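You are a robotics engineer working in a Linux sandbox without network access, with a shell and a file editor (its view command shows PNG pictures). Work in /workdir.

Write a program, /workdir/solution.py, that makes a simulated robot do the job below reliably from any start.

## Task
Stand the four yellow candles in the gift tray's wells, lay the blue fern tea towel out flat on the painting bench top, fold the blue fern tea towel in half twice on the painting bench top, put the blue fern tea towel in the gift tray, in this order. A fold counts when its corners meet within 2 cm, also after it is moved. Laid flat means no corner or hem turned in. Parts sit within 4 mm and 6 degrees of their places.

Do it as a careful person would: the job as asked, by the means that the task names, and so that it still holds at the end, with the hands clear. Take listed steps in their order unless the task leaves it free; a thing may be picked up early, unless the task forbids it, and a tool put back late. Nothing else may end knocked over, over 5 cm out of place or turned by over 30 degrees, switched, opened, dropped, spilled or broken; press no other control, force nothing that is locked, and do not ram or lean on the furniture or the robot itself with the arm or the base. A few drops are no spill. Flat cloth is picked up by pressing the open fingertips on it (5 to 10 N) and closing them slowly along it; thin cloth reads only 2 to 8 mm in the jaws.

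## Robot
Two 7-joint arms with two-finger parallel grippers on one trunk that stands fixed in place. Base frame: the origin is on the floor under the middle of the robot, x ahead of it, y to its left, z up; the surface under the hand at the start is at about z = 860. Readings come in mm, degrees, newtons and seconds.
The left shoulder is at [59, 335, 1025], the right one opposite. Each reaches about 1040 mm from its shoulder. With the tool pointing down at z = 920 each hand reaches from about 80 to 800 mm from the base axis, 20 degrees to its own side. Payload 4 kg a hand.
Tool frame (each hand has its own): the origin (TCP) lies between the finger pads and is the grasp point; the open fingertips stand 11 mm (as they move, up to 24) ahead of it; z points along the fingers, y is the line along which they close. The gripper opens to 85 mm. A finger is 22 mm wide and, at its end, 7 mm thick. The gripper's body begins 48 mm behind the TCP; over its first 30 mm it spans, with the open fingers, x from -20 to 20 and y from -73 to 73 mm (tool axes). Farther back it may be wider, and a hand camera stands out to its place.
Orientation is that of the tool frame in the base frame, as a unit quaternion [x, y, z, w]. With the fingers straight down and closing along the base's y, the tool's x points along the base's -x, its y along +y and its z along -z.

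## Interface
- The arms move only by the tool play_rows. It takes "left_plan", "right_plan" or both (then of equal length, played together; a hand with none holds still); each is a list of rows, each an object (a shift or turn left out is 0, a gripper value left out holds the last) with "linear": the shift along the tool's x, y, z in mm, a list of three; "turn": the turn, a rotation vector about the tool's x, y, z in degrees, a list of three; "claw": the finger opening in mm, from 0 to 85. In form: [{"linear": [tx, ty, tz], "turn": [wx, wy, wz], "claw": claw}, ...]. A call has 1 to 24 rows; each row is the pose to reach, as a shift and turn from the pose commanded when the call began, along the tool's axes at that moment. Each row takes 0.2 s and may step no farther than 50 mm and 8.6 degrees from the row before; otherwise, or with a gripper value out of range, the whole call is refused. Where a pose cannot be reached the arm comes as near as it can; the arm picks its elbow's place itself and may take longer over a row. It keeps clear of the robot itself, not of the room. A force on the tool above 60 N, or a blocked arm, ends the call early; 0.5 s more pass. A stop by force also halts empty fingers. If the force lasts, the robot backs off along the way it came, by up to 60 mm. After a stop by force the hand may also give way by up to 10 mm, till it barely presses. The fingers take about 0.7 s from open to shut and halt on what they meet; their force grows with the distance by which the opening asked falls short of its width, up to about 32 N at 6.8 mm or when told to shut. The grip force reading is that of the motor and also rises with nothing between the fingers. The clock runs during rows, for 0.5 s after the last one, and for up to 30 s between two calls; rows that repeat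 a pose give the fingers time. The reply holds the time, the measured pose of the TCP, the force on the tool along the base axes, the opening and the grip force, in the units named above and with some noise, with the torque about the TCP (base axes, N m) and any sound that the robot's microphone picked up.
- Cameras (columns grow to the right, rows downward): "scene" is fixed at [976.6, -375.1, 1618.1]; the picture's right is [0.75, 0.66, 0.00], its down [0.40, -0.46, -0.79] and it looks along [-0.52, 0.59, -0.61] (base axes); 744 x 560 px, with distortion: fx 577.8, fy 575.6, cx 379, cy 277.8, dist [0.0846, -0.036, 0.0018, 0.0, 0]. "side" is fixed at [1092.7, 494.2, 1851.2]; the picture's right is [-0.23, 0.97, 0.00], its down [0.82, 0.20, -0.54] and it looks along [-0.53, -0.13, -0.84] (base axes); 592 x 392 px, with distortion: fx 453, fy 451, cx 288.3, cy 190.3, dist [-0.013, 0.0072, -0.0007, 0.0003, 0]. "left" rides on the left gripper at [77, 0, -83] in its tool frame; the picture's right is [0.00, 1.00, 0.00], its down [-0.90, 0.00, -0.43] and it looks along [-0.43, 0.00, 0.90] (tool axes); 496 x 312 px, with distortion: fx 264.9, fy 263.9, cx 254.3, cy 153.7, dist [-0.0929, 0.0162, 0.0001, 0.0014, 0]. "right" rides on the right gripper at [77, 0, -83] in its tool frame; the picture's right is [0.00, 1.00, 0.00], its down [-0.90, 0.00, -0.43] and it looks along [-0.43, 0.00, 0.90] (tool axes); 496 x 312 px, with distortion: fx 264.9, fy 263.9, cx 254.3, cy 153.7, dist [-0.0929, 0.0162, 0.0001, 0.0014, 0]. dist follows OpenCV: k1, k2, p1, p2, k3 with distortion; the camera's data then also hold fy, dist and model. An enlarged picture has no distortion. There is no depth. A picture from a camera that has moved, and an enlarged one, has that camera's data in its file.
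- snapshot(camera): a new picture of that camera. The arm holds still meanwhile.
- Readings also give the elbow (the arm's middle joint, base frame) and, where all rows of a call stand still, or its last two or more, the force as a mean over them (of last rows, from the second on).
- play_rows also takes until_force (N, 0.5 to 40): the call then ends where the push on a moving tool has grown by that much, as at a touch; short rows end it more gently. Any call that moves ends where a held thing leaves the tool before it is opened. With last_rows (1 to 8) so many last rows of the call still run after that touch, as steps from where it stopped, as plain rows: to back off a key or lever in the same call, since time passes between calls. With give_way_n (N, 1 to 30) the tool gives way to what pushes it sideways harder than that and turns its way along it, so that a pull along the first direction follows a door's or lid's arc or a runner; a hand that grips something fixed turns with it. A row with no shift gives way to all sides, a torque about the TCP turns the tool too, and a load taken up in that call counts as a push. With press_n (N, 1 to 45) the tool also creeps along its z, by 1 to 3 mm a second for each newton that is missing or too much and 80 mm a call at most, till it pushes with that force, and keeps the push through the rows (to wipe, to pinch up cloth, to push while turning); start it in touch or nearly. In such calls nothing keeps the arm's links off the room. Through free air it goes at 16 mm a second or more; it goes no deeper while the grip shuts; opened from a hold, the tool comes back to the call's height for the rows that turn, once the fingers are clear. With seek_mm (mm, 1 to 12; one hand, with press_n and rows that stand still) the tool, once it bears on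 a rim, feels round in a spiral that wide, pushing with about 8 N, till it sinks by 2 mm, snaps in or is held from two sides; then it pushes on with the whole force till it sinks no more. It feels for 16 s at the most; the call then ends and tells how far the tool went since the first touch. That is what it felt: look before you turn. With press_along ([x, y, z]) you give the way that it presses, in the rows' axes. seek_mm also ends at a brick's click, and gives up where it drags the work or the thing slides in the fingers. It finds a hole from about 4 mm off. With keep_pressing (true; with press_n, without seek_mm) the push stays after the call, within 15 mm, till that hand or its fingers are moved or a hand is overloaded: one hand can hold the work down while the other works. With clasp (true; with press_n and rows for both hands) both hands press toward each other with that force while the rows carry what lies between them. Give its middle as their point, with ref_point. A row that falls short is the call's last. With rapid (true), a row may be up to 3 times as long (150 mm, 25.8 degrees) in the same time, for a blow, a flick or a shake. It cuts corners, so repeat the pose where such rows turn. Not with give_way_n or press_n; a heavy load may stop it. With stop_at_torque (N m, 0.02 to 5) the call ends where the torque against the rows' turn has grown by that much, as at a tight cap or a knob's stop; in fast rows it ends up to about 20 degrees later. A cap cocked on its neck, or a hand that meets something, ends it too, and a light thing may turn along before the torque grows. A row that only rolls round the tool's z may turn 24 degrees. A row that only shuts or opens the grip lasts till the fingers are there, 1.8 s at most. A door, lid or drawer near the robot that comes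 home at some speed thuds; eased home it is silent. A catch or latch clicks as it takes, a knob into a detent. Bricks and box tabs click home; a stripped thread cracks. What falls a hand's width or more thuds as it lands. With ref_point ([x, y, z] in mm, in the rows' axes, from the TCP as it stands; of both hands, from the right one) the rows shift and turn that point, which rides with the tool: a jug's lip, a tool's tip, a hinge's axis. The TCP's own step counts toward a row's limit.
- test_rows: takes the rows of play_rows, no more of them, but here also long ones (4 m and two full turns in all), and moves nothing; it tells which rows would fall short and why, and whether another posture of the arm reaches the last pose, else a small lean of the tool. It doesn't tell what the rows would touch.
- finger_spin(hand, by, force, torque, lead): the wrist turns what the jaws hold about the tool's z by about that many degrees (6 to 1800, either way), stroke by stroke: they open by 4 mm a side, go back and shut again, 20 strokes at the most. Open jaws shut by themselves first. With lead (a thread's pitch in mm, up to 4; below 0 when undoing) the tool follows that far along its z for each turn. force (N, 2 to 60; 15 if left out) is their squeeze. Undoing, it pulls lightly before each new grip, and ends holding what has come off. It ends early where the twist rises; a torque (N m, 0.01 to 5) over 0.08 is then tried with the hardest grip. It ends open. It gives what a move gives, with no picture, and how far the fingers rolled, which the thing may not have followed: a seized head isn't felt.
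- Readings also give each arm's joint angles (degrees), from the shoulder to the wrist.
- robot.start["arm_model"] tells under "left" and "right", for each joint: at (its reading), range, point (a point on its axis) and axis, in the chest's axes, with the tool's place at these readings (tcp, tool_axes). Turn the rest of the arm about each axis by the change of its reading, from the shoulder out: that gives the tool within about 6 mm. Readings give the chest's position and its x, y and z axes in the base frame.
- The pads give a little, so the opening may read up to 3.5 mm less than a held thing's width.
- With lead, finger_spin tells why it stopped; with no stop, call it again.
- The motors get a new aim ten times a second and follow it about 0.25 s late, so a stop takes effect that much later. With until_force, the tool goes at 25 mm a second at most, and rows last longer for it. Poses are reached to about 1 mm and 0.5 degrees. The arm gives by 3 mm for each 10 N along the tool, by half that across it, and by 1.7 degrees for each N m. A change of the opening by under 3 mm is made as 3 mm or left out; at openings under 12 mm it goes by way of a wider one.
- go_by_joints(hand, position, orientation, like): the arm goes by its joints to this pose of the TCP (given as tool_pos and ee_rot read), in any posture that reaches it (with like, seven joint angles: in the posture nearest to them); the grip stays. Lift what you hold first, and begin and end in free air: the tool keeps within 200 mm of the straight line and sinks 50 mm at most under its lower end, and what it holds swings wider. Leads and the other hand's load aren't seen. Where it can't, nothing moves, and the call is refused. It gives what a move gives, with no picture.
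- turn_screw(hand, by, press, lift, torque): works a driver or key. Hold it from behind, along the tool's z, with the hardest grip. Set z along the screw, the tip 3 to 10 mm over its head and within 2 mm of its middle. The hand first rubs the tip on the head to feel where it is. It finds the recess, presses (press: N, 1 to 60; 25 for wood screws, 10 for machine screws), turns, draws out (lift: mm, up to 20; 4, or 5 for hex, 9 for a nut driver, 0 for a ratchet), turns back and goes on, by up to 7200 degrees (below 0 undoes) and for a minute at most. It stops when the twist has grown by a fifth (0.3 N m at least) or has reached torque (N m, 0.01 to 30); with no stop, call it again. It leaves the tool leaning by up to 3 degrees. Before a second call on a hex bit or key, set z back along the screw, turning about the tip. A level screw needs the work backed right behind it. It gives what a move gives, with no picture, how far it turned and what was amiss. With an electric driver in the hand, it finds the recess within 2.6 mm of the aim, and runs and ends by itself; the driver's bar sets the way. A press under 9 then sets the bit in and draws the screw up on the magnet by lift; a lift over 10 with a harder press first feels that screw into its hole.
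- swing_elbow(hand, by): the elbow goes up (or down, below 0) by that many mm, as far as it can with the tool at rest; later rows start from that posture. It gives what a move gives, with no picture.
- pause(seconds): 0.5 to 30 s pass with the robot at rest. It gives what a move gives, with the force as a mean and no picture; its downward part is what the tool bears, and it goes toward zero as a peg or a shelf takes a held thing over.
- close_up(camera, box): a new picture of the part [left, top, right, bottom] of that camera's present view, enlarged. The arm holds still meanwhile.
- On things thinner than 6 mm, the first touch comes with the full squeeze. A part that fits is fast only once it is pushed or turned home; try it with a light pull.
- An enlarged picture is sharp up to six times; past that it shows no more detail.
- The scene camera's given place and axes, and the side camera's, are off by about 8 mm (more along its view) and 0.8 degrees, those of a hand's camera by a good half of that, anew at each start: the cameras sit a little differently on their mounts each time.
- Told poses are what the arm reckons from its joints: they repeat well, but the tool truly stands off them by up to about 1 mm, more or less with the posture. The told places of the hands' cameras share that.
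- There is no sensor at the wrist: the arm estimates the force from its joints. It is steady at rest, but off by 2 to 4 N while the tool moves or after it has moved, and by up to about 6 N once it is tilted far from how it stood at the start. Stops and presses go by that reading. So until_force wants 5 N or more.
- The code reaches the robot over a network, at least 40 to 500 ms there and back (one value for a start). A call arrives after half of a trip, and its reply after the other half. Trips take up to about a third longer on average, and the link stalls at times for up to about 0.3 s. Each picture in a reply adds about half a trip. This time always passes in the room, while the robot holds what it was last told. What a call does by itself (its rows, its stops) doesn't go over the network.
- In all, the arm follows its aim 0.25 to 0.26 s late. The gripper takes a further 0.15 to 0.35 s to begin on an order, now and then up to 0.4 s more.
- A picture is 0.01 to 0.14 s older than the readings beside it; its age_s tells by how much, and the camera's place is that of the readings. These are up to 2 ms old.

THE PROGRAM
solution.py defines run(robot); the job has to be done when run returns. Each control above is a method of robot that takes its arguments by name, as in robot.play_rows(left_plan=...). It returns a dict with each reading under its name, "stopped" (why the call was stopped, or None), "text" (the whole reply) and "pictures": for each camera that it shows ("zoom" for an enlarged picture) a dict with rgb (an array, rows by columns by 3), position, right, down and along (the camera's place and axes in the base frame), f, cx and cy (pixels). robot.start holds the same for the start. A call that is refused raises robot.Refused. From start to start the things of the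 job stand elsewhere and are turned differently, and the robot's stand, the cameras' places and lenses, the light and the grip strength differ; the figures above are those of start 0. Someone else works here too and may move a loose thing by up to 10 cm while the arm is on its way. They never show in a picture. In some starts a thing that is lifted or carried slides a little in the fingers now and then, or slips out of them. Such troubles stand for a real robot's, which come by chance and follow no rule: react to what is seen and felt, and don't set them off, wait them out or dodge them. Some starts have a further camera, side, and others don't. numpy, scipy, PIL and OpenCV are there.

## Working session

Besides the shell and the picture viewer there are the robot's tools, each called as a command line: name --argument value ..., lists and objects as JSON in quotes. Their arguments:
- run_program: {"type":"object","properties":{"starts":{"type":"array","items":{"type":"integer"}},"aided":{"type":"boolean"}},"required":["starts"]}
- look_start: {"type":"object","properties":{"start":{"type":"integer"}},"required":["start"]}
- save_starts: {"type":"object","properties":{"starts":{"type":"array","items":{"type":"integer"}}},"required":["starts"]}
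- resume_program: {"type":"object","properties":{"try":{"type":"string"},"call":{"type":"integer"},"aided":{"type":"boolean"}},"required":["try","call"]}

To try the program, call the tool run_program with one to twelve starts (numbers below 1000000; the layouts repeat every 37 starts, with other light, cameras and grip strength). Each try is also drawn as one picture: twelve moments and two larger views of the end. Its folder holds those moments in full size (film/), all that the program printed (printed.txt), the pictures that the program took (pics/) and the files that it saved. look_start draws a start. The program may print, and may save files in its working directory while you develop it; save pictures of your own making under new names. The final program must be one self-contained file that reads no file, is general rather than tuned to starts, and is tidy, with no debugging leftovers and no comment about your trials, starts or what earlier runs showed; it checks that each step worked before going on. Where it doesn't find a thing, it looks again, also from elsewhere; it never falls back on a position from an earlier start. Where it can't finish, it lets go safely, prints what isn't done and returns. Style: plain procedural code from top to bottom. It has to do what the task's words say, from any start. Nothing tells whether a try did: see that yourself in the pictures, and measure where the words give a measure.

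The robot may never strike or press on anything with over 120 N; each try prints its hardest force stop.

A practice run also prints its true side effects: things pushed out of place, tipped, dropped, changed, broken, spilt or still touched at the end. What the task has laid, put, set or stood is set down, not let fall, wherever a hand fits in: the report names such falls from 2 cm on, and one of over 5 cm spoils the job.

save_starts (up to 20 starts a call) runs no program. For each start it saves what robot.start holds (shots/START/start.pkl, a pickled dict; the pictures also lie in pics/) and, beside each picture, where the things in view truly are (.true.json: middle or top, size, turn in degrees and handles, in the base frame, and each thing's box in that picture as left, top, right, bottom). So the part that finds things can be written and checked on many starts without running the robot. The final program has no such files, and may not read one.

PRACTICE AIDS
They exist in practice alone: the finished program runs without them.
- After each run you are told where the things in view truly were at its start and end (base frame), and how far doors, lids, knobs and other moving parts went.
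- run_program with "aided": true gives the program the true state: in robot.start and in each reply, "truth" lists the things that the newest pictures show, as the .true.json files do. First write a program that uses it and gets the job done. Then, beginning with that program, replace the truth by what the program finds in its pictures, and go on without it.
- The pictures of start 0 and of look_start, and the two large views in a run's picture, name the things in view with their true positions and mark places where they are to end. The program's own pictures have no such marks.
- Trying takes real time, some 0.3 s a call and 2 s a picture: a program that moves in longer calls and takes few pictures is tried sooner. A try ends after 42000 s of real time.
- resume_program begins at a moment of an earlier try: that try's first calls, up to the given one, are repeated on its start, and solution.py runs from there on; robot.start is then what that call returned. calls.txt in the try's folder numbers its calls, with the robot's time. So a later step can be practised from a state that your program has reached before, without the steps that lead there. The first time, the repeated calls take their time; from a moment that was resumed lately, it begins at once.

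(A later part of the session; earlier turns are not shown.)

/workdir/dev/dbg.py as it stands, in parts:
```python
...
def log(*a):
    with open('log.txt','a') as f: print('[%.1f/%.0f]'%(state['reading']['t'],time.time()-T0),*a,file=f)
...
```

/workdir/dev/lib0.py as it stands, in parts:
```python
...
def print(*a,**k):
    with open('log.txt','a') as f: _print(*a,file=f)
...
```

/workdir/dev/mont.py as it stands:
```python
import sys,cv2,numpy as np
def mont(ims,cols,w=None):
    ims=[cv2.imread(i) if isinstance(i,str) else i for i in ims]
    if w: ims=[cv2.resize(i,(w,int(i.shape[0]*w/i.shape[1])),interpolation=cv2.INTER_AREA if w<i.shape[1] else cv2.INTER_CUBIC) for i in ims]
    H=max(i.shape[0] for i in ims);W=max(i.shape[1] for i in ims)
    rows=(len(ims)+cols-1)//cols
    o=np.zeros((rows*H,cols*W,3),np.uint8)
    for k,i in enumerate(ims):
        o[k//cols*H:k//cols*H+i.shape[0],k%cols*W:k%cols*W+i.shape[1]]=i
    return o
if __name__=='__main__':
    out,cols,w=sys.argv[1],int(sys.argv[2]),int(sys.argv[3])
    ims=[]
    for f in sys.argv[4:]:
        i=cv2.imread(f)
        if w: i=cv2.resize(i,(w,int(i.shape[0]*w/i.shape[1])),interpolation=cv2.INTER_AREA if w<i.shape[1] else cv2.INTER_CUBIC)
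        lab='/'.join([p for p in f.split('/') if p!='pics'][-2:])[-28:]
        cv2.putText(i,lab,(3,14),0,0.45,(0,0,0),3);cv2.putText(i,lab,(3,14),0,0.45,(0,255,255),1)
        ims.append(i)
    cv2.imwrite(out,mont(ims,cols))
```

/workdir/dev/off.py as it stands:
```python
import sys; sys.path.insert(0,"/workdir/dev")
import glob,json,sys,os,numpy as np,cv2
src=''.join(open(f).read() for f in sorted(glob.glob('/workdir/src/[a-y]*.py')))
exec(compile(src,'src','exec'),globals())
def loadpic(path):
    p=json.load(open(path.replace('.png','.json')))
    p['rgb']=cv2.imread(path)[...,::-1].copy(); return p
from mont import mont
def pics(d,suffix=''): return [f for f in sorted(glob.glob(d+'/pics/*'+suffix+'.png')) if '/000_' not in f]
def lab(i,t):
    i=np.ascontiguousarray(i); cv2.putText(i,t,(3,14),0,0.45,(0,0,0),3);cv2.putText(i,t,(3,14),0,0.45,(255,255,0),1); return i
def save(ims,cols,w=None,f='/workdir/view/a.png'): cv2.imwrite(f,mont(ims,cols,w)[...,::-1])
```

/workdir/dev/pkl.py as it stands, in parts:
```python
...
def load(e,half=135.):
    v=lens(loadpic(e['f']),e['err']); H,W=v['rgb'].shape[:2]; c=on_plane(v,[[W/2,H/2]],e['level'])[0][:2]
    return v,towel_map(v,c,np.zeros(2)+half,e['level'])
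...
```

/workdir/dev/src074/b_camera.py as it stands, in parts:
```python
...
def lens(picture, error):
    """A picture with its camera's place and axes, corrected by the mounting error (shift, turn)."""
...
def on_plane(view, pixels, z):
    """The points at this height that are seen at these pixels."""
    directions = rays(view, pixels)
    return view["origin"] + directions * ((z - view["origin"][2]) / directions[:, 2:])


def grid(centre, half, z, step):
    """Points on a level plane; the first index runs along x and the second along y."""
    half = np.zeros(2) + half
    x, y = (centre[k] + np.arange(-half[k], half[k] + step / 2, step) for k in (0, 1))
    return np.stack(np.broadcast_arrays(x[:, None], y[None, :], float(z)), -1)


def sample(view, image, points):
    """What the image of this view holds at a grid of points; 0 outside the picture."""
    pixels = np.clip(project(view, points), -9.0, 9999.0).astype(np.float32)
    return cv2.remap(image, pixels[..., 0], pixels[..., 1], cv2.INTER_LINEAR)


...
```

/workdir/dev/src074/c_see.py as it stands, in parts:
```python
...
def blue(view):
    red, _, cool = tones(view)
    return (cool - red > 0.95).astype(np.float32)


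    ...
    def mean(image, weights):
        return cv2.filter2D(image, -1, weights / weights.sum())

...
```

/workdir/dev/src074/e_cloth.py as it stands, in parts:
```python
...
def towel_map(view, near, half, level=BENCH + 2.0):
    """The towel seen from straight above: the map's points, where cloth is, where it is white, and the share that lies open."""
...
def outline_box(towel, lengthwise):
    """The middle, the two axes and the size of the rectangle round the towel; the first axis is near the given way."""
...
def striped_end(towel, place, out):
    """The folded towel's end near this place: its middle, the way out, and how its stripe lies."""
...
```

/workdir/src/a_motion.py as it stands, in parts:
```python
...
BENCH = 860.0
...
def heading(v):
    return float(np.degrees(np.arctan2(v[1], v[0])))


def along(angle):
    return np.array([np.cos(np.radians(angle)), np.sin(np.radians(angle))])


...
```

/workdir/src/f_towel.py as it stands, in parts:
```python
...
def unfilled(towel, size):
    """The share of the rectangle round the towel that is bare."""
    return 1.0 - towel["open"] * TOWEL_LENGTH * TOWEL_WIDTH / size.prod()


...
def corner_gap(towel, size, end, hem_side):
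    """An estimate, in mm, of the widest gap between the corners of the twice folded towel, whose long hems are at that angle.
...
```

```bash
cd /workdir; cat dev/y5.py; python3 dev/y5.py 2>&1 | cut -c1-260 | head -60; cat dev/zl2.py
```

```text
exec(open('/workdir/dev/seq.py').read().split("if __name__")[0])
import pickle
out={}
for d in sorted(glob.glob('runs/074_*')):
    Z=zoomtimes(d); seq=[]
    for t,f in Z:
        v=lens(loadpic(f),np.zeros(6)); H,W=v['rgb'].shape[:2]
        if blue(v).mean()<0.05: continue
        c=on_plane(v,[[W/2,H/2]],BENCH)[0]
        if v['axes'][2,2]>-0.8: seq.append((t,f,-1,0,0)); continue
        m=towel_map(v,c[:2],(200,280))
        mid,ax,size=outline_box(m,along(90.))
        seq.append((t,f,m['open'],*size))
    out[d]=seq
    def code(s):
        if s[2]<0: return 'r'
        if s[2]>.95: return 'F'
        if 0.45<s[2]<.58 and s[3]>345 and s[4]<150: return 'S'
        if s[2]<.33 and min(s[3:])<150 and max(s[3:])<215: return 'P'
        return str(int(s[2]*10))
    print(d[-3:],''.join(code(s) for s in seq))
pickle.dump(out,open('/tmp/seq074.pkl','wb'))
275 37FFFrFrS69FrSPPSS564S359FFrFrSS6F9FFrSS559FrSPP232334436FFrSS546FrS33465547FFFFrSSS55666FFFFFrSPP459FFrSPPPP
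277 2687FFFrSPP46FrFr435SS335566FFrFrSPP3S66FFrSPP2PPPPP222458FFrSPPP
279 26FFFFrSS546FFFrFrS59FrSS456FFr8FFFFFrSS8FrFrSPPP
280 26788888FrSS59FrSS2324868866FrFr43SS4S8FFrFr456FFrFFrFrFF7FrSPP468FrSPP4FFFrFrFrSS22356888454455S557FFrSPPP2P2247FFrFrSPP3SS43337FrSPPP
282 22458FrSPPPP
283 246788888FrFrFrSPPPP
284 27FFFFrSPPPP
287 24458FrSPPP
288 3687FFrSSS67FrSPP5564448FFrFFrFFr856FFrSSSSS547FFrFrFrSPPP
289 
291 24555FFrSPPSS3S559FFrSS6FFrSPPP
294 2669FFrFrFrS58FrSSSS34S48FrSPPP
exec(open('/workdir/dev/off.py').read())
rows=[]
for d in sys.argv[3:]:
    fs=sorted(glob.glob(d+'/pics/*_zoom.png'),key=lambda f:int(f.split('/')[-1].split('_')[0]))
    for f in eval('fs[%s]'%sys.argv[2]): rows.append(lab(cv2.resize(loadpic(f)['rgb'],(420,264),interpolation=cv2.INTER_AREA),d[5:8]+' '+f.split('/')[-1][:3]))
save(rows,int(sys.argv[1]))
```

```bash
cd /workdir; cat > dev/z2.py <<'EOF'
import glob,re,ast,numpy as np,sys
rows=[]
for f in sorted(sum([glob.glob('runs/%s_*/log.txt'%r) for r in sys.argv[1:]],[])):
    L=open(f).read().split('\n'); last=None
    for i,l in enumerate(L):
        if ' corners [[' in l: last=np.array(ast.literal_eval(re.search(r'corners (\[\[.*?\]\])',l).group(1)),float)
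        if 'DO fold_across' in l and last is not None:
            gap=None; q=None; pt=None
            for m in L[i+1:i+14]:
                if ' pinch ' in m and pt is None: pt=np.array(ast.literal_eval(re.search(r'\((\[.*?\])',m).group(1)))
                if 'shut' in m and gap is None: gap=float(re.findall(r'gap ([\d.]+)',m)[0]); gf=re.findall(r'gf (\d+)',m)[0]
                if 'PRINT' in m: break
                if ' corners [[' in m: q=np.array(ast.literal_eval(re.search(r'corners (\[\[.*?\]\])',m).group(1)),float); break
            if gap is None: continue
            mv=np.argsort(np.linalg.norm(last[:,:2]-pt,axis=1)); a,b=sorted(mv[:2],key=lambda k:-last[k,2]); st=mv[2:]
            w=np.sign(last[st[0],1]-last[a,1])
            s='%s gap %4.1f gf %s  before: top-low dx%+3.0f out%+3.0f dz%3.0f'%(f[5:17].ljust(12)[:12],gap,gf,last[a,0]-last[b,0],-w*(last[a,1]-last[b,1]),last[a,2]-last[b,2])
            if q is not None:
                ref=q[st].mean(0)
                s+=' | inner x%+3.0f y%+4.0f z%3.0f  outer x%+3.0f y%+4.0f z%3.0f'%(q[a,0]-ref[0],w*(q[a,1]-ref[1]),q[a,2]-861,q[b,0]-ref[0],w*(q[b,1]-ref[1]),q[b,2]-861)
                s+=' spread %.0f'%max(np.linalg.norm(u-v) for u in q for v in q)
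            rows.append((gap,s))
for g,s in sorted(rows): print(s)
EOF
python3 dev/z2.py 042 043 044 045 046 047 048 049 050 068
```

```text
050_start101 gap  0.0 gf 19  before: top-low dx-16 out +1 dz 16
050_start101 gap  0.0 gf 21  before: top-low dx-15 out +1 dz 17
050_start101 gap  0.0 gf 22  before: top-low dx-14 out +1 dz 17
050_start101 gap  0.0 gf 22  before: top-low dx-15 out +2 dz 17
050_start101 gap  0.0 gf 22  before: top-low dx-16 out +1 dz 16
050_start101 gap  0.0 gf 22  before: top-low dx-17 out +2 dz 17
050_start101 gap  0.0 gf 23  before: top-low dx-14 out +1 dz 16
050_start101 gap  0.0 gf 23  before: top-low dx-15 out +0 dz 16
050_start101 gap  0.0 gf 23  before: top-low dx-15 out +1 dz 16
050_start101 gap  0.0 gf 24  before: top-low dx-15 out +0 dz 17
050_start101 gap  0.0 gf 24  before: top-low dx-15 out +1 dz 16
050_start101 gap  0.0 gf 24  before: top-low dx-15 out +1 dz 16
050_start101 gap  0.0 gf 24  before: top-low dx-15 out +1 dz 17
050_start101 gap  0.0 gf 24  before: top-low dx-16 out +1 dz 17
050_start101 gap  0.0 gf 24  before: top-low dx-16 out +2 dz 17
050_start101 gap  0.0 gf 24  before: top-low dx-17 out +1 dz 17
050_start101 gap  0.0 gf 24  before: top-low dx-17 out +1 dz 17
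050_start101 gap  0.0 gf 24  before: top-low dx-17 out +1 dz 17
050_start101 gap  0.0 gf 25  before: top-low dx-15 out +0 dz 17
050_start101 gap  0.0 gf 25  before: top-low dx-15 out +1 dz 17
050_start101 gap  0.0 gf 25  before: top-low dx-16 out +2 dz 16
050_start101 gap  0.0 gf 25  before: top-low dx-17 out +1 dz 17
050_start109 gap  0.0 gf 22  before: top-low dx-17 out +1 dz 22
050_start109 gap  0.0 gf 23  before: top-low dx-17 out +1 dz 22
050_start109 gap  0.0 gf 23  before: top-low dx-17 out +2 dz 22
050_start109 gap  0.0 gf 25  before: top-low dx-16 out +2 dz 22
050_start109 gap  0.0 gf 25  before: top-low dx-17 out +1 dz 22
050_start109 gap  0.0 gf 25  before: top-low dx-17 out +2 dz 22
050_start109 gap  0.0 gf 25  before: top-low dx-17 out +2 dz 22
050_start109 gap  0.0 gf 25  before: top-low dx-18 out +2 dz 22
050_start109 gap  0.0 gf 25  before: top-low dx-18 out +2 dz 22
050_start109 gap  0.0 gf 25  before: top-low dx-18 out +2 dz 22
050_start109 gap  0.0 gf 26  before: top-low dx-19 out +2 dz 22
068_start154 gap  2.4 gf 35  before: top-low dx -2 out +3 dz  7
050_start115 gap  2.5 gf 37  before: top-low dx -5 out +3 dz 11 | inner x +0 y  +0 z  7  outer x-14 y -14 z 26 spread 30
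068_start161 gap  2.5 gf 34  before: top-low dx -2 out-14 dz  4
068_start161 gap  2.8 gf 35  before: top-low dx -1 out +1 dz  7
050_start112 gap  2.9 gf 35  before: top-low dx +0 out +3 dz  4 | inner x-25 y  +3 z  0  outer x -7 y +30 z 10 spread 34
068_start163 gap  3.0 gf 35  before: top-low dx -3 out +1 dz  2
043_start67/ gap  3.2 gf 31  before: top-low dx +3 out +4 dz  9 | inner x+14 y +12 z  0  outer x +0 y  -6 z 17 spread 29
050_start107 gap  3.2 gf 32  before: top-low dx-24 out +5 dz 21 | inner x -0 y +24 z  0  outer x+16 y +10 z  6 spread 25
050_start109 gap  3.2 gf 31  before: top-low dx -4 out +4 dz 14 | inner x +2 y +22 z  0  outer x-14 y +20 z 13 spread 29
050_start104 gap  3.3 gf 23  before: top-low dx-23 out+12 dz  5 | inner x-14 y  -0 z  8  outer x+10 y  -6 z 11 spread 25
068_start163 gap  3.4 gf 18  before: top-low dx -2 out +1 dz 15
043_start62/ gap  3.6 gf 44  before: top-low dx -4 out -4 dz  2 | inner x +2 y  +4 z  2  outer x +2 y  +8 z 12 spread 28
050_start118 gap  3.6 gf 33  before: top-low dx -5 out +6 dz 13 | inner x -4 y +30 z  0  outer x +8 y +20 z 19 spread 40
068_start161 gap  3.7 gf 7  before: top-low dx -5 out -4 dz  2
050_start118 gap  4.0 gf 32  before: top-low dx -2 out +4 dz 16 | inner x -2 y +50 z  0  outer x +0 y -31 z 20 spread 83
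068_start163 gap  4.2 gf 27  before: top-low dx +1 out +2 dz 10 | inner x +8 y  -5 z  2  outer x -4 y -37 z 10 spread 40
050_start106 gap  4.3 gf 43  before: top-low dx +6 out -4 dz 10 | inner x +3 y  -0 z  4  outer x-12 y  -6 z 12 spread 18
068_start150 gap  4.4 gf 44  before: top-low dx +2 out -2 dz 12 | inner x -2 y  +6 z  6  outer x-10 y  -1 z 20 spread 22
068_start163 gap  4.6 gf 45  before: top-low dx +2 out +3 dz  3 | inner x +8 y  -2 z  6  outer x +8 y -12 z 18 spread 25
043_start74/ gap  4.7 gf 40  before: top-low dx -7 out +8 dz  2 | inner x -6 y  -2 z 13  outer x +0 y  -2 z 13 spread 14
050_start115 gap  4.7 gf 36  before: top-low dx -9 out -7 dz 18 | inner x -1 y  +0 z  4  outer x +3 y  -2 z 11 spread 12
050_start100 gap  4.8 gf 43  before: top-low dx -5 out -3 dz 10 | inner x-11 y -14 z  3  outer x +6 y  -4 z  6 spread 21
068_start170 gap  4.8 gf 44  before: top-low dx -3 out -4 dz  4 | inner x -8 y  +6 z  8  outer x -6 y  -1 z  7 spread 13
068_start175 gap  4.8 gf 31  before: top-low dx +2 out -2 dz  7 | inner x +0 y  +2 z  3  outer x -2 y  -2 z  5 spread 7
042_start45/ gap  5.1 gf 41  before: top-low dx +8 out -6 dz 10 | inner x +3 y  +2 z  7  outer x -7 y  -0 z  9 spread 12
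043_start61/ gap  5.1 gf 26  before: top-low dx +9 out +0 dz 11 | inner x +2 y  +4 z  8  outer x -4 y  -2 z 13 spread 13
068_start182 gap  5.1 gf 38  before: top-low dx -7 out +1 dz  0 | inner x -6 y  +2 z  9  outer x +4 y  -5 z  6 spread 16
043_start64/ gap  5.2 gf 39  before: top-low dx +4 out -3 dz 13 | inner x +4 y  -2 z  7  outer x -2 y  -6 z 10 spread 12
050_start100 gap  5.2 gf 26  before: top-low dx-10 out +2 dz  5 | inner x-22 y  -4 z  4  outer x +0 y +10 z  0 spread 33
068_start165 gap  5.2 gf 5  before: top-low dx-10 out -6 dz 10 | inner x +4 y  -6 z  7  outer x+10 y -20 z 11 spread 26
068_start159 gap  5.3 gf 41  before: top-low dx -7 out -3 dz 16 | inner x -8 y  +4 z  4  outer x -5 y  -1 z 16 spread 16
068_start161 gap  5.3 gf 22  before: top-low dx -7 out -6 dz  2 | inner x-19 y +30 z  2  outer x +1 y +30 z  0 spread 37
050_start103 gap  5.6 gf 23  before: top-low dx -6 out +2 dz  4 | inner x -4 y  +4 z  7  outer x +2 y  -2 z 11 spread 12
050_start116 gap  5.6 gf 32  before: top-low dx -2 out -1 dz  3 | inner x -1 y  -0 z  7  outer x -1 y  -6 z 10 spread 10
050_start118 gap  5.6 gf 25  before: top-low dx -1 out -1 dz 15 | inner x+27 y +14 z  0  outer x+23 y +12 z 19 spread 39
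068_start154 gap  5.6 gf 24  before: top-low dx +0 out -1 dz  7 | inner x +4 y  +2 z  7  outer x +6 y  -6 z 12 spread 16
068_start156 gap  5.6 gf 24  before: top-low dx -4 out -1 dz 10 | inner x -2 y  +5 z  6  outer x +2 y -10 z 18 spread 20
068_start167 gap  5.6 gf 22  before: top-low dx -2 out -2 dz  5 | inner x +0 y  +4 z  3  outer x +2 y  -0 z  4 spread 5
043_start65/ gap  5.7 gf 30  before: top-low dx -3 out -2 dz  0 | inner x +6 y  -4 z  7  outer x+10 y -12 z 10 spread 19
068_start179 gap  5.7 gf 24  before: top-low dx -3 out +0 dz  1 | inner x +0 y  -5 z  7  outer x +3 y  -9 z 10 spread 12
050_start106 gap  5.8 gf 43  before: top-low dx -1 out -1 dz 12 | inner x +6 y  +2 z  0  outer x +4 y  -3 z 13 spread 14
042_start53/ gap  5.9 gf 32  before: top-low dx -2 out +3 dz  7 | inner x +1 y  +5 z  4  outer x +0 y  -1 z  6 spread 7
042_start57/ gap  5.9 gf 13  before: top-low dx -2 out +3 dz  0 | inner x +6 y  -2 z  8  outer x +4 y  -8 z  8 spread 16
068_start161 gap  5.9 gf 27  before: top-low dx -8 out +9 dz  2 | inner x -6 y  -6 z 15  outer x +2 y  -7 z 17 spread 14
050_start100 gap  6.0 gf 23  before: top-low dx -1 out +4 dz  1 | inner x +6 y +12 z  2  outer x +7 y  +2 z  4 spread 15
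050_start107 gap  6.0 gf 24  before: top-low dx +1 out +3 dz  4 | inner x +4 y  -4 z  8  outer x +6 y -11 z  8 spread 15
050_start109 gap  6.0 gf 30  before: top-low dx +4 out +4 dz 17 | inner x +6 y  -4 z  3  outer x -3 y -14 z 16 spread 24
050_start116 gap  6.0 gf 19  before: top-low dx +2 out +0 dz  5 | inner x +0 y  -2 z  7  outer x -0 y  -8 z  9 spread 13
042_start51/ gap  6.4 gf 15  before: top-low dx -1 out +8 dz  3 | inner x -1 y +14 z  0  outer x -8 y  +6 z 12 spread 16
043_start66/ gap  6.4 gf 14  before: top-low dx +1 out -4 dz  5 | inner x +4 y  -0 z 10  outer x +5 y  -4 z 11 spread 11
042_start40/ gap  6.5 gf 10  before: top-low dx +0 out +2 dz  1 | inner x-10 y  +7 z 13  outer x -6 y  -3 z 14 spread 18
042_start55/ gap  6.5 gf 14  before: top-low dx +0 out +1 dz  6 | inner x -1 y  +2 z  8  outer x -1 y  -6 z 14 spread 12
068_start179 gap  6.5 gf 28  before: top-low dx +1 out +4 dz  8 | inner x-18 y  +4 z  0  outer x -8 y +16 z  7 spread 24
043_start59/ gap  6.7 gf 8  before: top-low dx +6 out -2 dz  3 | inner x +6 y  -2 z  2  outer x +4 y  -6 z  6 spread 10
043_start63/ gap  6.8 gf 8  before: top-low dx +5 out +0 dz  2 | inner x -0 y +18 z  2  outer x -8 y +16 z  6 spread 20
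068_start154 gap  7.2 gf 26  before: top-low dx -6 out -2 dz 21 | inner x +0 y  +2 z  2  outer x +4 y  -8 z  7 spread 15
043_start75/ gap  7.3 gf 6  before: top-low dx -3 out +7 dz 13 | inner x+10 y  +3 z  1  outer x -2 y -16 z  7 spread 23
068_start165 gap  7.7 gf 8  before: top-low dx -4 out +2 dz 10 | inner x +4 y  -4 z  2  outer x +8 y -14 z  3 spread 18
043_start58/ gap  8.0 gf 9  before: top-low dx +0 out-18 dz 14 | inner x +3 y  -6 z  5  outer x -9 y  -6 z 12 spread 15
042_start56/ gap  8.1 gf 20  before: top-low dx +0 out +1 dz  2 | inner x +2 y +18 z  0  outer x +5 y +10 z  3 spread 20
042_start43/ gap  8.4 gf 32  before: top-low dx -3 out -3 dz  5 | inner x -2 y  +2 z  2  outer x -0 y  +0 z  7 spread 7
042_start39/ gap  8.8 gf 7  before: top-low dx +3 out +3 dz  2 | inner x +0 y  +4 z  4  outer x +0 y  -8 z  8 spread 12
068_start182 gap  8.8 gf 28  before: top-low dx -4 out +0 dz  5 | inner x +1 y  -4 z  6  outer x+23 y-128 z  0 spread 132
068_start165 gap  9.1 gf 14  before: top-low dx +0 out +0 dz  3 | inner x+15 y +16 z  0  outer x+11 y +18 z  2 spread 30
042_start49/ gap 10.0 gf 27  before: top-low dx +2 out -4 dz  1 | inner x -6 y-158 z  7  outer x -0 y  -2 z 18 spread 160
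```

```bash
cd /workdir; cat dev/off.py; cat > dev/z3.py <<'EOF'
exec(open('/workdir/dev/off.py').read())
import pickle
S=pickle.load(open('/tmp/seq074.pkl','rb')); rows=[]
for d in ['runs/074_start279','runs/074_start277','runs/074_start288','runs/074_start282']:
    s=S[d]; n=0
    for i,x in enumerate(s):
        if x[2]==-1 and i+1<len(s) and .45<s[i+1][2]<.58 and n<1:
            n+=1
            for k in (i-1,i+1,i+2): rows.append(lab(cv2.resize(loadpic(s[k][1])['rgb'],(480,302),interpolation=cv2.INTER_AREA),d[-3:]+' '+s[k][1].split('/')[-1][:3]))
save(rows,3)
EOF
python3 dev/z3.py
```

```text
import sys; sys.path.insert(0,"/workdir/dev")
import glob,json,sys,os,numpy as np,cv2
src=''.join(open(f).read() for f in sorted(glob.glob('/workdir/src/[a-y]*.py')))
exec(compile(src,'src','exec'),globals())
def loadpic(path):
    p=json.load(open(path.replace('.png','.json')))
    p['rgb']=cv2.imread(path)[...,::-1].copy(); return p
from mont import mont
def pics(d,suffix=''): return [f for f in sorted(glob.glob(d+'/pics/*'+suffix+'.png')) if '/000_' not in f]
def lab(i,t):
    i=np.ascontiguousarray(i); cv2.putText(i,t,(3,14),0,0.45,(0,0,0),3);cv2.putText(i,t,(3,14),0,0.45,(255,255,0),1); return i
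def save(ims,cols,w=None,f='/workdir/view/a.png'): cv2.imwrite(f,mont(ims,cols,w)[...,::-1])
```

View /workdir/view/a.png

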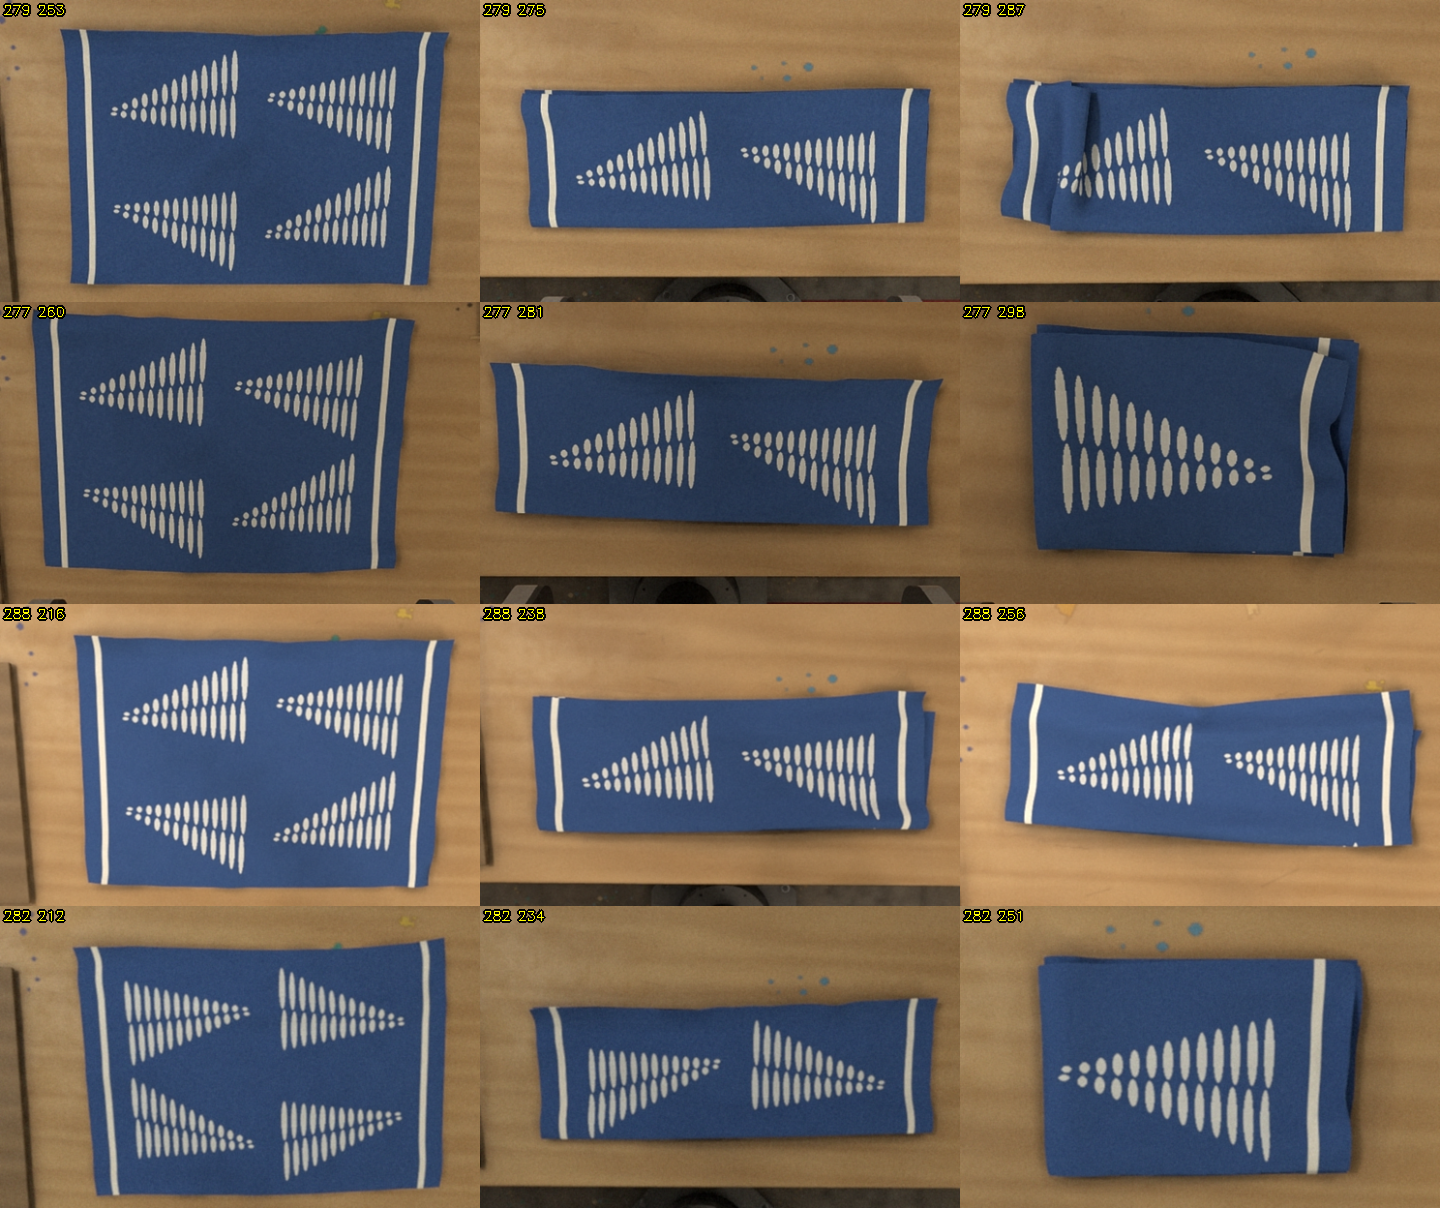

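```bash
cd /workdir; cat dev/seq.py | head -30; cat > dev/z4.py <<'EOF'
exec(open('/workdir/dev/off.py').read())
import pickle
S=pickle.load(open('/tmp/seq074.pkl','rb'))
for d,s in S.items():
    for i,x in enumerate(s):
        if x[2]==-1 and i+1<len(s) and .45<s[i+1][2]<.58:
            v=lens(loadpic(s[i-1][1]),np.zeros(6)); H,W=v['rgb'].shape[:2]
            c=on_plane(v,[[W/2,H/2]],BENCH)[0]; m=towel_map(v,c[:2],(200,280))
            mid,ax,size=outline_box(m,along(90.)); k=1/np.sqrt(m['open'])
            w=(m['points'][m['white']]-mid)@ax.T*k; cl=(m['points'][m['cloth']]-mid)@ax.T*k
            out=[]
            for sx,sy in ((1,1),(-1,1),(1,-1),(-1,-1)):
                f=w[(w[:,0]*sx>0)&(w[:,0]*sx<148)&(w[:,1]*sy>0)]
                hem=np.percentile(cl[(np.abs(cl[:,0]-f[:,0].mean())<25)&(cl[:,1]*sy>0),1]*sy,99.5)
                hem2=np.percentile(cl[(cl[:,0]*sx>160)&(cl[:,1]*sy>0),1]*sy,99.5)
                out.append('%.1f/%.1f(%3.0f)'%(hem-f[:,1].mean()*sy,hem2-f[:,1].mean()*sy,f[:,0].mean()*sx))
            print(d[-3:],s[i-1][1].split('/')[-1][:4],*out)
EOF
python3 dev/z4.py
```

```text
# seq.py run_dir... : plan views of every towel look with true corners (digits) and next pinch points
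exec(open('/workdir/dev/off.py').read())
import re,ast
def looks(d):
    L=open(d+'/log.txt').read().split('\n'); out=[]
    for l in L:
        if ' SEE ' in l:
            out.append({'t':l[1:l.index('.')],'tt':float(l[1:l.index('/')]),'pinch':[],'note':''})
            if '[' in l[8:]: out[-1]['err']=np.array(ast.literal_eval(l[l.index('[',8):l.rindex(']')+1])); out[-1]['level']=float(l.split()[-1])
        elif out and ' corners ' in l and 'Q' not in out[-1]:
            out[-1]['Q']=ast.literal_eval(l[l.index('[[' ):l.index(']]')+2]); out[-1]['open']=l.split('open ')[1].split()[0]
        elif out and ' pinch ' in l:
            out[-1]['pinch']+=[(h,float(x),float(y),float(a)) for h,x,y,a in re.findall(r'(left|right):\(\[([-\d.]+), ([-\d.]+)\],([-\d.]+)',l)]
        elif out and 'PRINT' in l: out[-1]['note']+=' !'+l.split('again:')[-1][4:20]
        elif out and ' DO ' in l: out[-1]['note']+=' '+l.split()[-1][:6]
        elif out and 'lifted' in l: out[-1]['note']+='^'
        elif out and ' PH ' not in l and (' spread ' in l or ' pairs ' in l): out[-1]['note']+=' ('+l.split(None,2)[2]+')'
    return out
def zoomtimes(d):
    T=[float(l.split()[1]) for l in open(d+'/calls.txt') if 'close_up' in l]
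    fs=sorted(glob.glob(d+'/pics/*_zoom.png'),key=lambda f:int(f.split('/')[-1].split('_')[0])); assert len(T)==len(fs),(d,len(T),len(fs))
    return list(zip(T,fs))
def zooms(d):
    C=zoomtimes(d)
    return [(min(C,key=lambda c:abs(c[0]-k['tt']))[1],k) for k in looks(d)]
def plan(f,k,half=(200,260),step=1.7,err=np.zeros(6)):
    v=lens(loadpic(f),k.get('err',err)); H,W=v['rgb'].shape[:2]
    c=on_plane(v,[[W/2,H/2]],BENCH)[0]; P=grid(c,half,k.get('level',862),step)
    im=np.ascontiguousarray(sample(v,v['rgb'],P)[::-1,::-1]); H,W=im.shape[:2]
    px=lambda p:(int(W-1-(p[1]-P[0,0,1])/step),int(H-1-(p[0]-P[0,0,0])/step))
275 258_ 65.5/67.7( 60) 70.6/69.9( 97) 64.4/63.4( 61) 71.3/70.7( 95)
275 328_ 64.3/63.4( 60) 69.2/69.8( 99) 64.1/60.1( 62) 71.4/71.2( 97)
275 538_ 70.3/72.9( 96) 60.8/64.2( 62) 69.8/69.4( 96) 64.7/60.9( 62)
275 639_ 68.6/70.1( 99) 63.3/65.6( 61) 70.8/68.8( 97) 63.5/61.5( 61)
275 730_ 70.1/71.7( 97) 62.4/63.9( 61) 69.0/69.3( 97) 64.2/63.8( 60)
275 907_ 66.3/67.7( 59) 66.4/72.9( 99) 63.5/61.0( 61) 71.4/68.7( 97)
275 998_ 61.5/67.4( 60) 71.0/72.6( 99) 66.0/62.5( 59) 69.3/67.4( 98)
275 1170 68.4/72.1( 97) 62.9/67.6( 61) 72.6/69.8( 96) 63.8/62.6( 62)
275 1352 68.3/69.0( 97) 63.8/66.1( 60) 71.5/70.5( 96) 63.6/61.8( 61)
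275 1456 67.4/70.8( 97) 62.7/65.7( 62) 72.3/70.0( 95) 64.4/61.3( 63)
277 260_ 65.2/68.8( 62) 68.7/72.9( 96) 64.2/61.7( 62) 72.8/67.2( 95)
277 581_ 69.8/70.9( 96) 64.4/66.1( 61) 72.5/71.4( 95) 64.6/60.7( 63)
277 707_ 68.7/70.9( 98) 63.0/65.9( 60) 71.6/71.9( 96) 64.2/61.4( 62)
277 910_ 69.4/70.8( 99) 64.3/65.8( 59) 71.9/72.5( 96) 64.5/59.4( 62)
279 253_ 64.5/65.6( 59) 68.6/70.7( 98) 64.0/64.3( 61) 71.0/71.1( 98)
279 387_ 60.3/66.1( 59) 68.1/69.6( 99) 65.0/62.6( 61) 72.2/71.8( 98)
279 455_ 62.2/67.2( 62) 69.2/70.4( 96) 63.7/62.5( 62) 72.4/67.4( 97)
279 636_ 64.0/65.3( 62) 68.4/70.9( 96) 63.3/62.8( 61) 71.2/70.1( 97)
279 714_ 63.6/64.5( 61) 70.1/71.8( 96) 64.2/64.5( 60) 69.5/67.6( 98)
280 257_ 62.7/60.5( 61) 71.6/71.0( 98) 64.9/64.1( 60) 68.8/68.4( 98)
280 336_ 61.9/65.6( 62) 71.6/71.6( 95) 66.2/63.7( 60) 70.2/65.1( 97)
280 854_ 64.1/64.7( 61) 71.6/70.7( 96) 64.9/62.9( 61) 70.8/66.3( 96)
280 950_ 60.5/64.3( 62) 70.5/71.8( 97) 65.4/60.4( 61) 69.7/67.2( 97)
280 1072 62.1/66.1( 63) 70.3/72.0( 96) 65.5/58.9( 61) 70.1/66.9( 96)
280 1361 66.3/72.3( 96) 61.0/65.0( 64) 70.3/69.1( 99) 65.4/64.1( 60)
280 1523 59.9/66.5( 63) 67.3/71.8( 95) 66.4/62.8( 61) 70.4/68.4( 97)
280 1687 59.3/66.1( 64) 67.7/71.2( 95) 65.5/61.9( 62) 69.9/69.1( 96)
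282 212_ 69.8/72.1( 98) 63.1/69.0( 61) 72.7/71.1( 97) 64.6/61.2( 61)
283 279_ 60.3/64.3( 61) 71.2/72.1( 97) 64.3/64.8( 59) 71.2/69.3( 98)
284 175_ 64.9/64.2( 61) 71.1/71.0( 97) 63.7/63.4( 61) 72.9/70.6( 97)
287 214_ 64.9/67.9( 61) 70.4/68.8( 96) 65.2/60.9( 62) 72.6/71.7( 95)
288 216_ 63.2/65.2( 61) 69.8/69.9( 96) 64.3/62.3( 62) 72.1/71.2( 95)
288 319_ 63.5/66.3( 61) 68.6/71.4( 98) 64.3/62.8( 61) 72.3/68.3( 96)
288 606_ 67.1/70.4( 98) 61.9/65.9( 61) 72.9/71.5( 96) 64.2/61.7( 63)
288 777_ 68.8/69.9( 97) 65.7/63.7( 60) 71.8/70.2( 96) 63.6/63.5( 61)
291 221_ 68.7/69.0( 97) 63.4/64.0( 63) 73.6/69.3( 97) 64.3/60.5( 62)
291 393_ 61.6/66.5( 61) 69.5/73.8( 99) 66.1/64.1( 59) 70.4/66.7(101)
291 472_ 64.8/64.1( 60) 73.4/68.7( 96) 64.7/57.9( 62) 70.3/68.3( 96)
294 229_ 60.4/65.7( 63) 72.0/73.8( 96) 64.5/64.1( 62) 70.2/68.5( 97)
294 297_ 63.0/68.8( 64) 72.1/74.8( 92) 65.1/59.4( 63) 69.4/64.1( 96)
294 448_ 68.6/71.1( 97) 65.3/65.3( 60) 71.2/69.9( 95) 64.7/61.0( 61)
```

```bash
cd /workdir; ls -la dev/packets.pkl; grep -l packets.pkl dev/*.py; cat dev/pkl.py | head -40; python3 -c "
import pickle
P=pickle.load(open('dev/packets.pkl','rb')); print(type(P),len(P)); p=P[0]; print(type(p)); print([ (k,type(v),getattr(v,'shape',None)) for k,v in p.items()] if isinstance(p,dict) else [(type(v),getattr(v,'shape',None)) for v in p])"; tail -n 40 $(grep -l packets.pkl dev/k*.py | tail -1)
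```

```text
-rw-r--r-- 1 agent agent 84994 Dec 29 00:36 dev/packets.pkl
dev/pk.py
dev/pkl.py
exec(open('/workdir/dev/off.py').read())
import pickle
DB=pickle.load(open('/workdir/dev/packets.pkl','rb'))
def load(e,half=135.):
    v=lens(loadpic(e['f']),e['err']); H,W=v['rgb'].shape[:2]; c=on_plane(v,[[W/2,H/2]],e['level'])[0][:2]
    return v,towel_map(v,c,np.zeros(2)+half,e['level'])
def spread(Q): return max(np.linalg.norm(a-b) for a,b in combinations(Q,2))
def name(k): return '%s_%s@%s'%(k[0][5:8],k[0].split('start')[1],k[1])
<class 'dict'> 275Traceback (most recent call last):
  File "<string>", line 3, in <module>
    P=pickle.load(open('dev/packets.pkl','rb')); print(type(P),len(P)); p=P[0]; print(type(p)); print([ (k,type(v),getattr(v,'shape',None)) for k,v in p.items()] if isinstance(p,dict) else [(type(v),getattr(v,'shape',None)) for v in p])
                                                                          ~^^^
KeyError: 0
```

```bash
cd /workdir; cat > dev/z5.py <<'EOF'
exec(open('/workdir/dev/seq.py').read().split("if __name__")[0])
import pickle
# all first packet looks of 073/074/081 -> maps
out=[]
for d in sorted(glob.glob('runs/073_*')+glob.glob('runs/074_*')+glob.glob('runs/081_*')):
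    fs=sorted(glob.glob(d+'/pics/*_zoom.png'),key=lambda f:int(f.split('/')[-1].split('_')[0])); prev=None; scale=1.; n=0
    for f in fs:
        v=lens(loadpic(f),np.zeros(6)); H,W=v['rgb'].shape[:2]
        if blue(v).mean()<0.05 or v['axes'][2,2]>-0.8: continue
        c=on_plane(v,[[W/2,H/2]],BENCH)[0]; m=towel_map(v,c[:2],(200,280)); mid,ax,size=outline_box(m,along(90.))
        if m['open']>.95: scale=np.sqrt(m['open'])
        kind='S' if 0.45<m['open']<.58 and size[0]>345 and size[1]<150 else 'P' if m['open']<.33 and min(size)<160 and max(size)<225 else 'x'
        if kind=='S': strip=f
        n=n+1 if kind=='P' else 0
        if kind=='P': out.append(dict(d=d,f=f,n=n,first=prev=='S',scale=scale,strip=strip))
        prev=kind
pickle.dump(out,open('/workdir/dev/p2.pkl','wb')); print(len(out),sum(o['first'] for o in out))
EOF
python3 dev/z5.py
cat > dev/z6.py <<'EOF'
exec(open('/workdir/dev/off.py').read())
import pickle
P=pickle.load(open('/workdir/dev/p2.pkl','rb')); rows=[]
def get(p,level=BENCH+5.):
    err=np.zeros(6); err[2]=470*(1-1/p['scale'])
    v=lens(loadpic(p['f']),err); H,W=v['rgb'].shape[:2]; c=on_plane(v,[[W/2,H/2]],level)[0]
    m=towel_map(v,c[:2],(150,150),level); mid,ax,size=outline_box(m,along(-90.))
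    return v,m,mid,ax,size
if __name__=='__main__':
  for i,p in enumerate(P):
    if not p['first']: continue
    v,m,mid,ax,size=get(p); end=striped_end(m,mid+size[0]/2*ax[0],ax[0])
    axes=np.array([end['out'],along(heading(end['out'])+90.)])
    white,cloth=((m['points'][m[k]]-end['place'])@axes.T for k in ('white','cloth'))
    fern=white[(white[:,0]<-42)&(np.abs(white[:,1])<56)]; hems=cloth[cloth[:,0]>-30,1]
    went=i+1<len(P) and P[i+1]['n']==2 and P[i+1]['d']==p['d']
    g=corner_gap(m,size,end,90.)
    s='%s %s gate %4.1f fern u%4.0f v%+5.1f size %.0f %.0f hem %.0f bend %.1f span %.0f unf %.3f'%(p['d'][5:8]+p['d'][-3:],p['f'].split('/')[-1][:4],g,-fern[:,0].mean(),np.percentile(hems,99.5)-fern[:,1].mean()-64,*size,end['hem'],end['bend'],end['span'],unfilled(m,size))
    print(s)
    G=grid(mid,(85,115),BENCH+5,.7); rows.append(lab(sample(v,v['rgb'],G)[::-1,::-1],p['d'][-3:]+' '+p['f'].split('/')[-1][:4]+' %.1f'%g))
  save(rows,6)
EOF
python3 dev/z6.py
```

```text
135 42
073222 250_ gate 12.9 fern u 133 v -1.1 size 192 132 hem 25 bend 4.4 span 130 unf 0.030
073223 258_ gate 29.1 fern u  87 v+12.3 size 194 135 hem 16 bend 6.6 span 116 unf 0.073
073223 456_ gate 15.7 fern u  97 v +6.5 size 190 133 hem 27 bend 5.0 span 129 unf 0.039
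073225 385_ gate 20.6 fern u 132 v +0.9 size 195 136 hem 24 bend 6.0 span 134 unf 0.041
073225 525_ gate 14.7 fern u 135 v -1.4 size 193 134 hem 26 bend 4.0 span 129 unf 0.028
073226 334_ gate 11.9 fern u 133 v +0.2 size 189 132 hem 26 bend 4.3 span 128 unf 0.020
073227 677_ gate 14.2 fern u 135 v -0.2 size 190 132 hem 28 bend 3.5 span 128 unf 0.020
073229 247_ gate 10.8 fern u 130 v +1.6 size 190 129 hem 23 bend 4.6 span 128 unf 0.016
073229 560_ gate 10.0 fern u 130 v -1.6 size 190 130 hem 22 bend 3.9 span 129 unf 0.010
073231 268_ gate 38.7 fern u 118 v -1.6 size 192 132 hem 26 bend 13.3 span 127 unf 0.082
073231 370_ gate  9.7 fern u 131 v -0.3 size 188 131 hem 23 bend 3.7 span 129 unf 0.012
073232 206_ gate 10.4 fern u 132 v -1.5 size 190 131 hem 24 bend 3.8 span 128 unf 0.025
073234 215_ gate 11.2 fern u 131 v -0.0 size 191 131 hem 24 bend 3.6 span 130 unf 0.015
073236 211_ gate 15.9 fern u 133 v -2.7 size 192 136 hem 25 bend 3.8 span 131 unf 0.034
073248 239_ gate 10.4 fern u 132 v -1.2 size 188 131 hem 25 bend 4.0 span 129 unf 0.015
073255 301_ gate 25.2 fern u 130 v -3.0 size 196 140 hem 25 bend 3.6 span 126 unf 0.083
073255 478_ gate 37.7 fern u 100 v +4.0 size 208 129 hem 33 bend 3.9 span 125 unf 0.060
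073255 974_ gate 12.2 fern u 132 v +3.0 size 191 130 hem 25 bend 4.5 span 126 unf 0.011
074275 366_ gate 24.1 fern u 136 v+12.8 size 195 134 hem 23 bend 7.1 span 133 unf 0.049
074275 767_ gate 21.8 fern u  94 v +9.3 size 195 136 hem 24 bend 5.3 span 134 unf 0.050
074275 1388 gate 26.5 fern u  94 v -1.0 size 200 131 hem 26 bend 6.5 span 119 unf 0.038
074275 1492 gate 19.4 fern u  96 v +6.4 size 192 137 hem 24 bend 4.7 span 134 unf 0.057
074277 298_ gate 18.0 fern u 129 v +1.4 size 191 131 hem 24 bend 7.4 span 128 unf 0.023
074277 619_ gate 34.4 fern u  91 v+18.6 size 194 140 hem 23 bend 8.3 span 140 unf 0.055
074277 744_ gate 19.2 fern u  94 v+15.9 size 192 132 hem 24 bend 4.4 span 130 unf 0.023
074277 947_ gate 17.9 fern u  94 v +8.0 size 192 136 hem 25 bend 3.7 span 134 unf 0.042
074279 753_ gate 10.8 fern u 132 v -1.2 size 188 130 hem 26 bend 3.8 span 129 unf 0.013
074280 892_ gate 24.0 fern u 132 v+18.2 size 191 136 hem 23 bend 4.9 span 135 unf 0.029
074280 989_ gate 20.3 fern u 130 v+12.5 size 193 136 hem 23 bend 4.5 span 134 unf 0.037
074280 1400 gate 44.7 fern u  99 v+34.0 size 193 145 hem 23 bend 4.4 span 143 unf 0.064
074280 1561 gate 23.2 fern u 128 v +6.3 size 195 133 hem 21 bend 8.1 span 125 unf 0.045
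074280 1725 gate 18.4 fern u 133 v +9.7 size 195 131 hem 25 bend 5.1 span 128 unf 0.024
074282 251_ gate 12.6 fern u  94 v +6.6 size 191 131 hem 23 bend 4.0 span 128 unf 0.017
074283 317_ gate 11.3 fern u 133 v -0.8 size 190 131 hem 26 bend 3.9 span 128 unf 0.018
074284 215_ gate 12.7 fern u 131 v -3.1 size 191 128 hem 24 bend 4.8 span 123 unf 0.028
074287 253_ gate 11.6 fern u 131 v +2.2 size 191 130 hem 25 bend 3.6 span 126 unf 0.026
074288 360_ gate 22.9 fern u 136 v +9.9 size 191 134 hem 27 bend 7.5 span 133 unf 0.037
074288 813_ gate 12.0 fern u  91 v +7.2 size 190 130 hem 23 bend 3.8 span 129 unf 0.018
074291 263_ gate 20.6 fern u  95 v +5.6 size 196 135 hem 27 bend 4.6 span 127 unf 0.073
074291 510_ gate 11.5 fern u 132 v +4.3 size 189 129 hem 24 bend 4.6 span 125 unf 0.012
074294 485_ gate 15.5 fern u  96 v +4.3 size 194 132 hem 25 bend 4.7 span 129 unf 0.055
081279 304_ gate 24.5 fern u 132 v +2.4 size 194 135 hem 26 bend 7.9 span 135 unf 0.028
```

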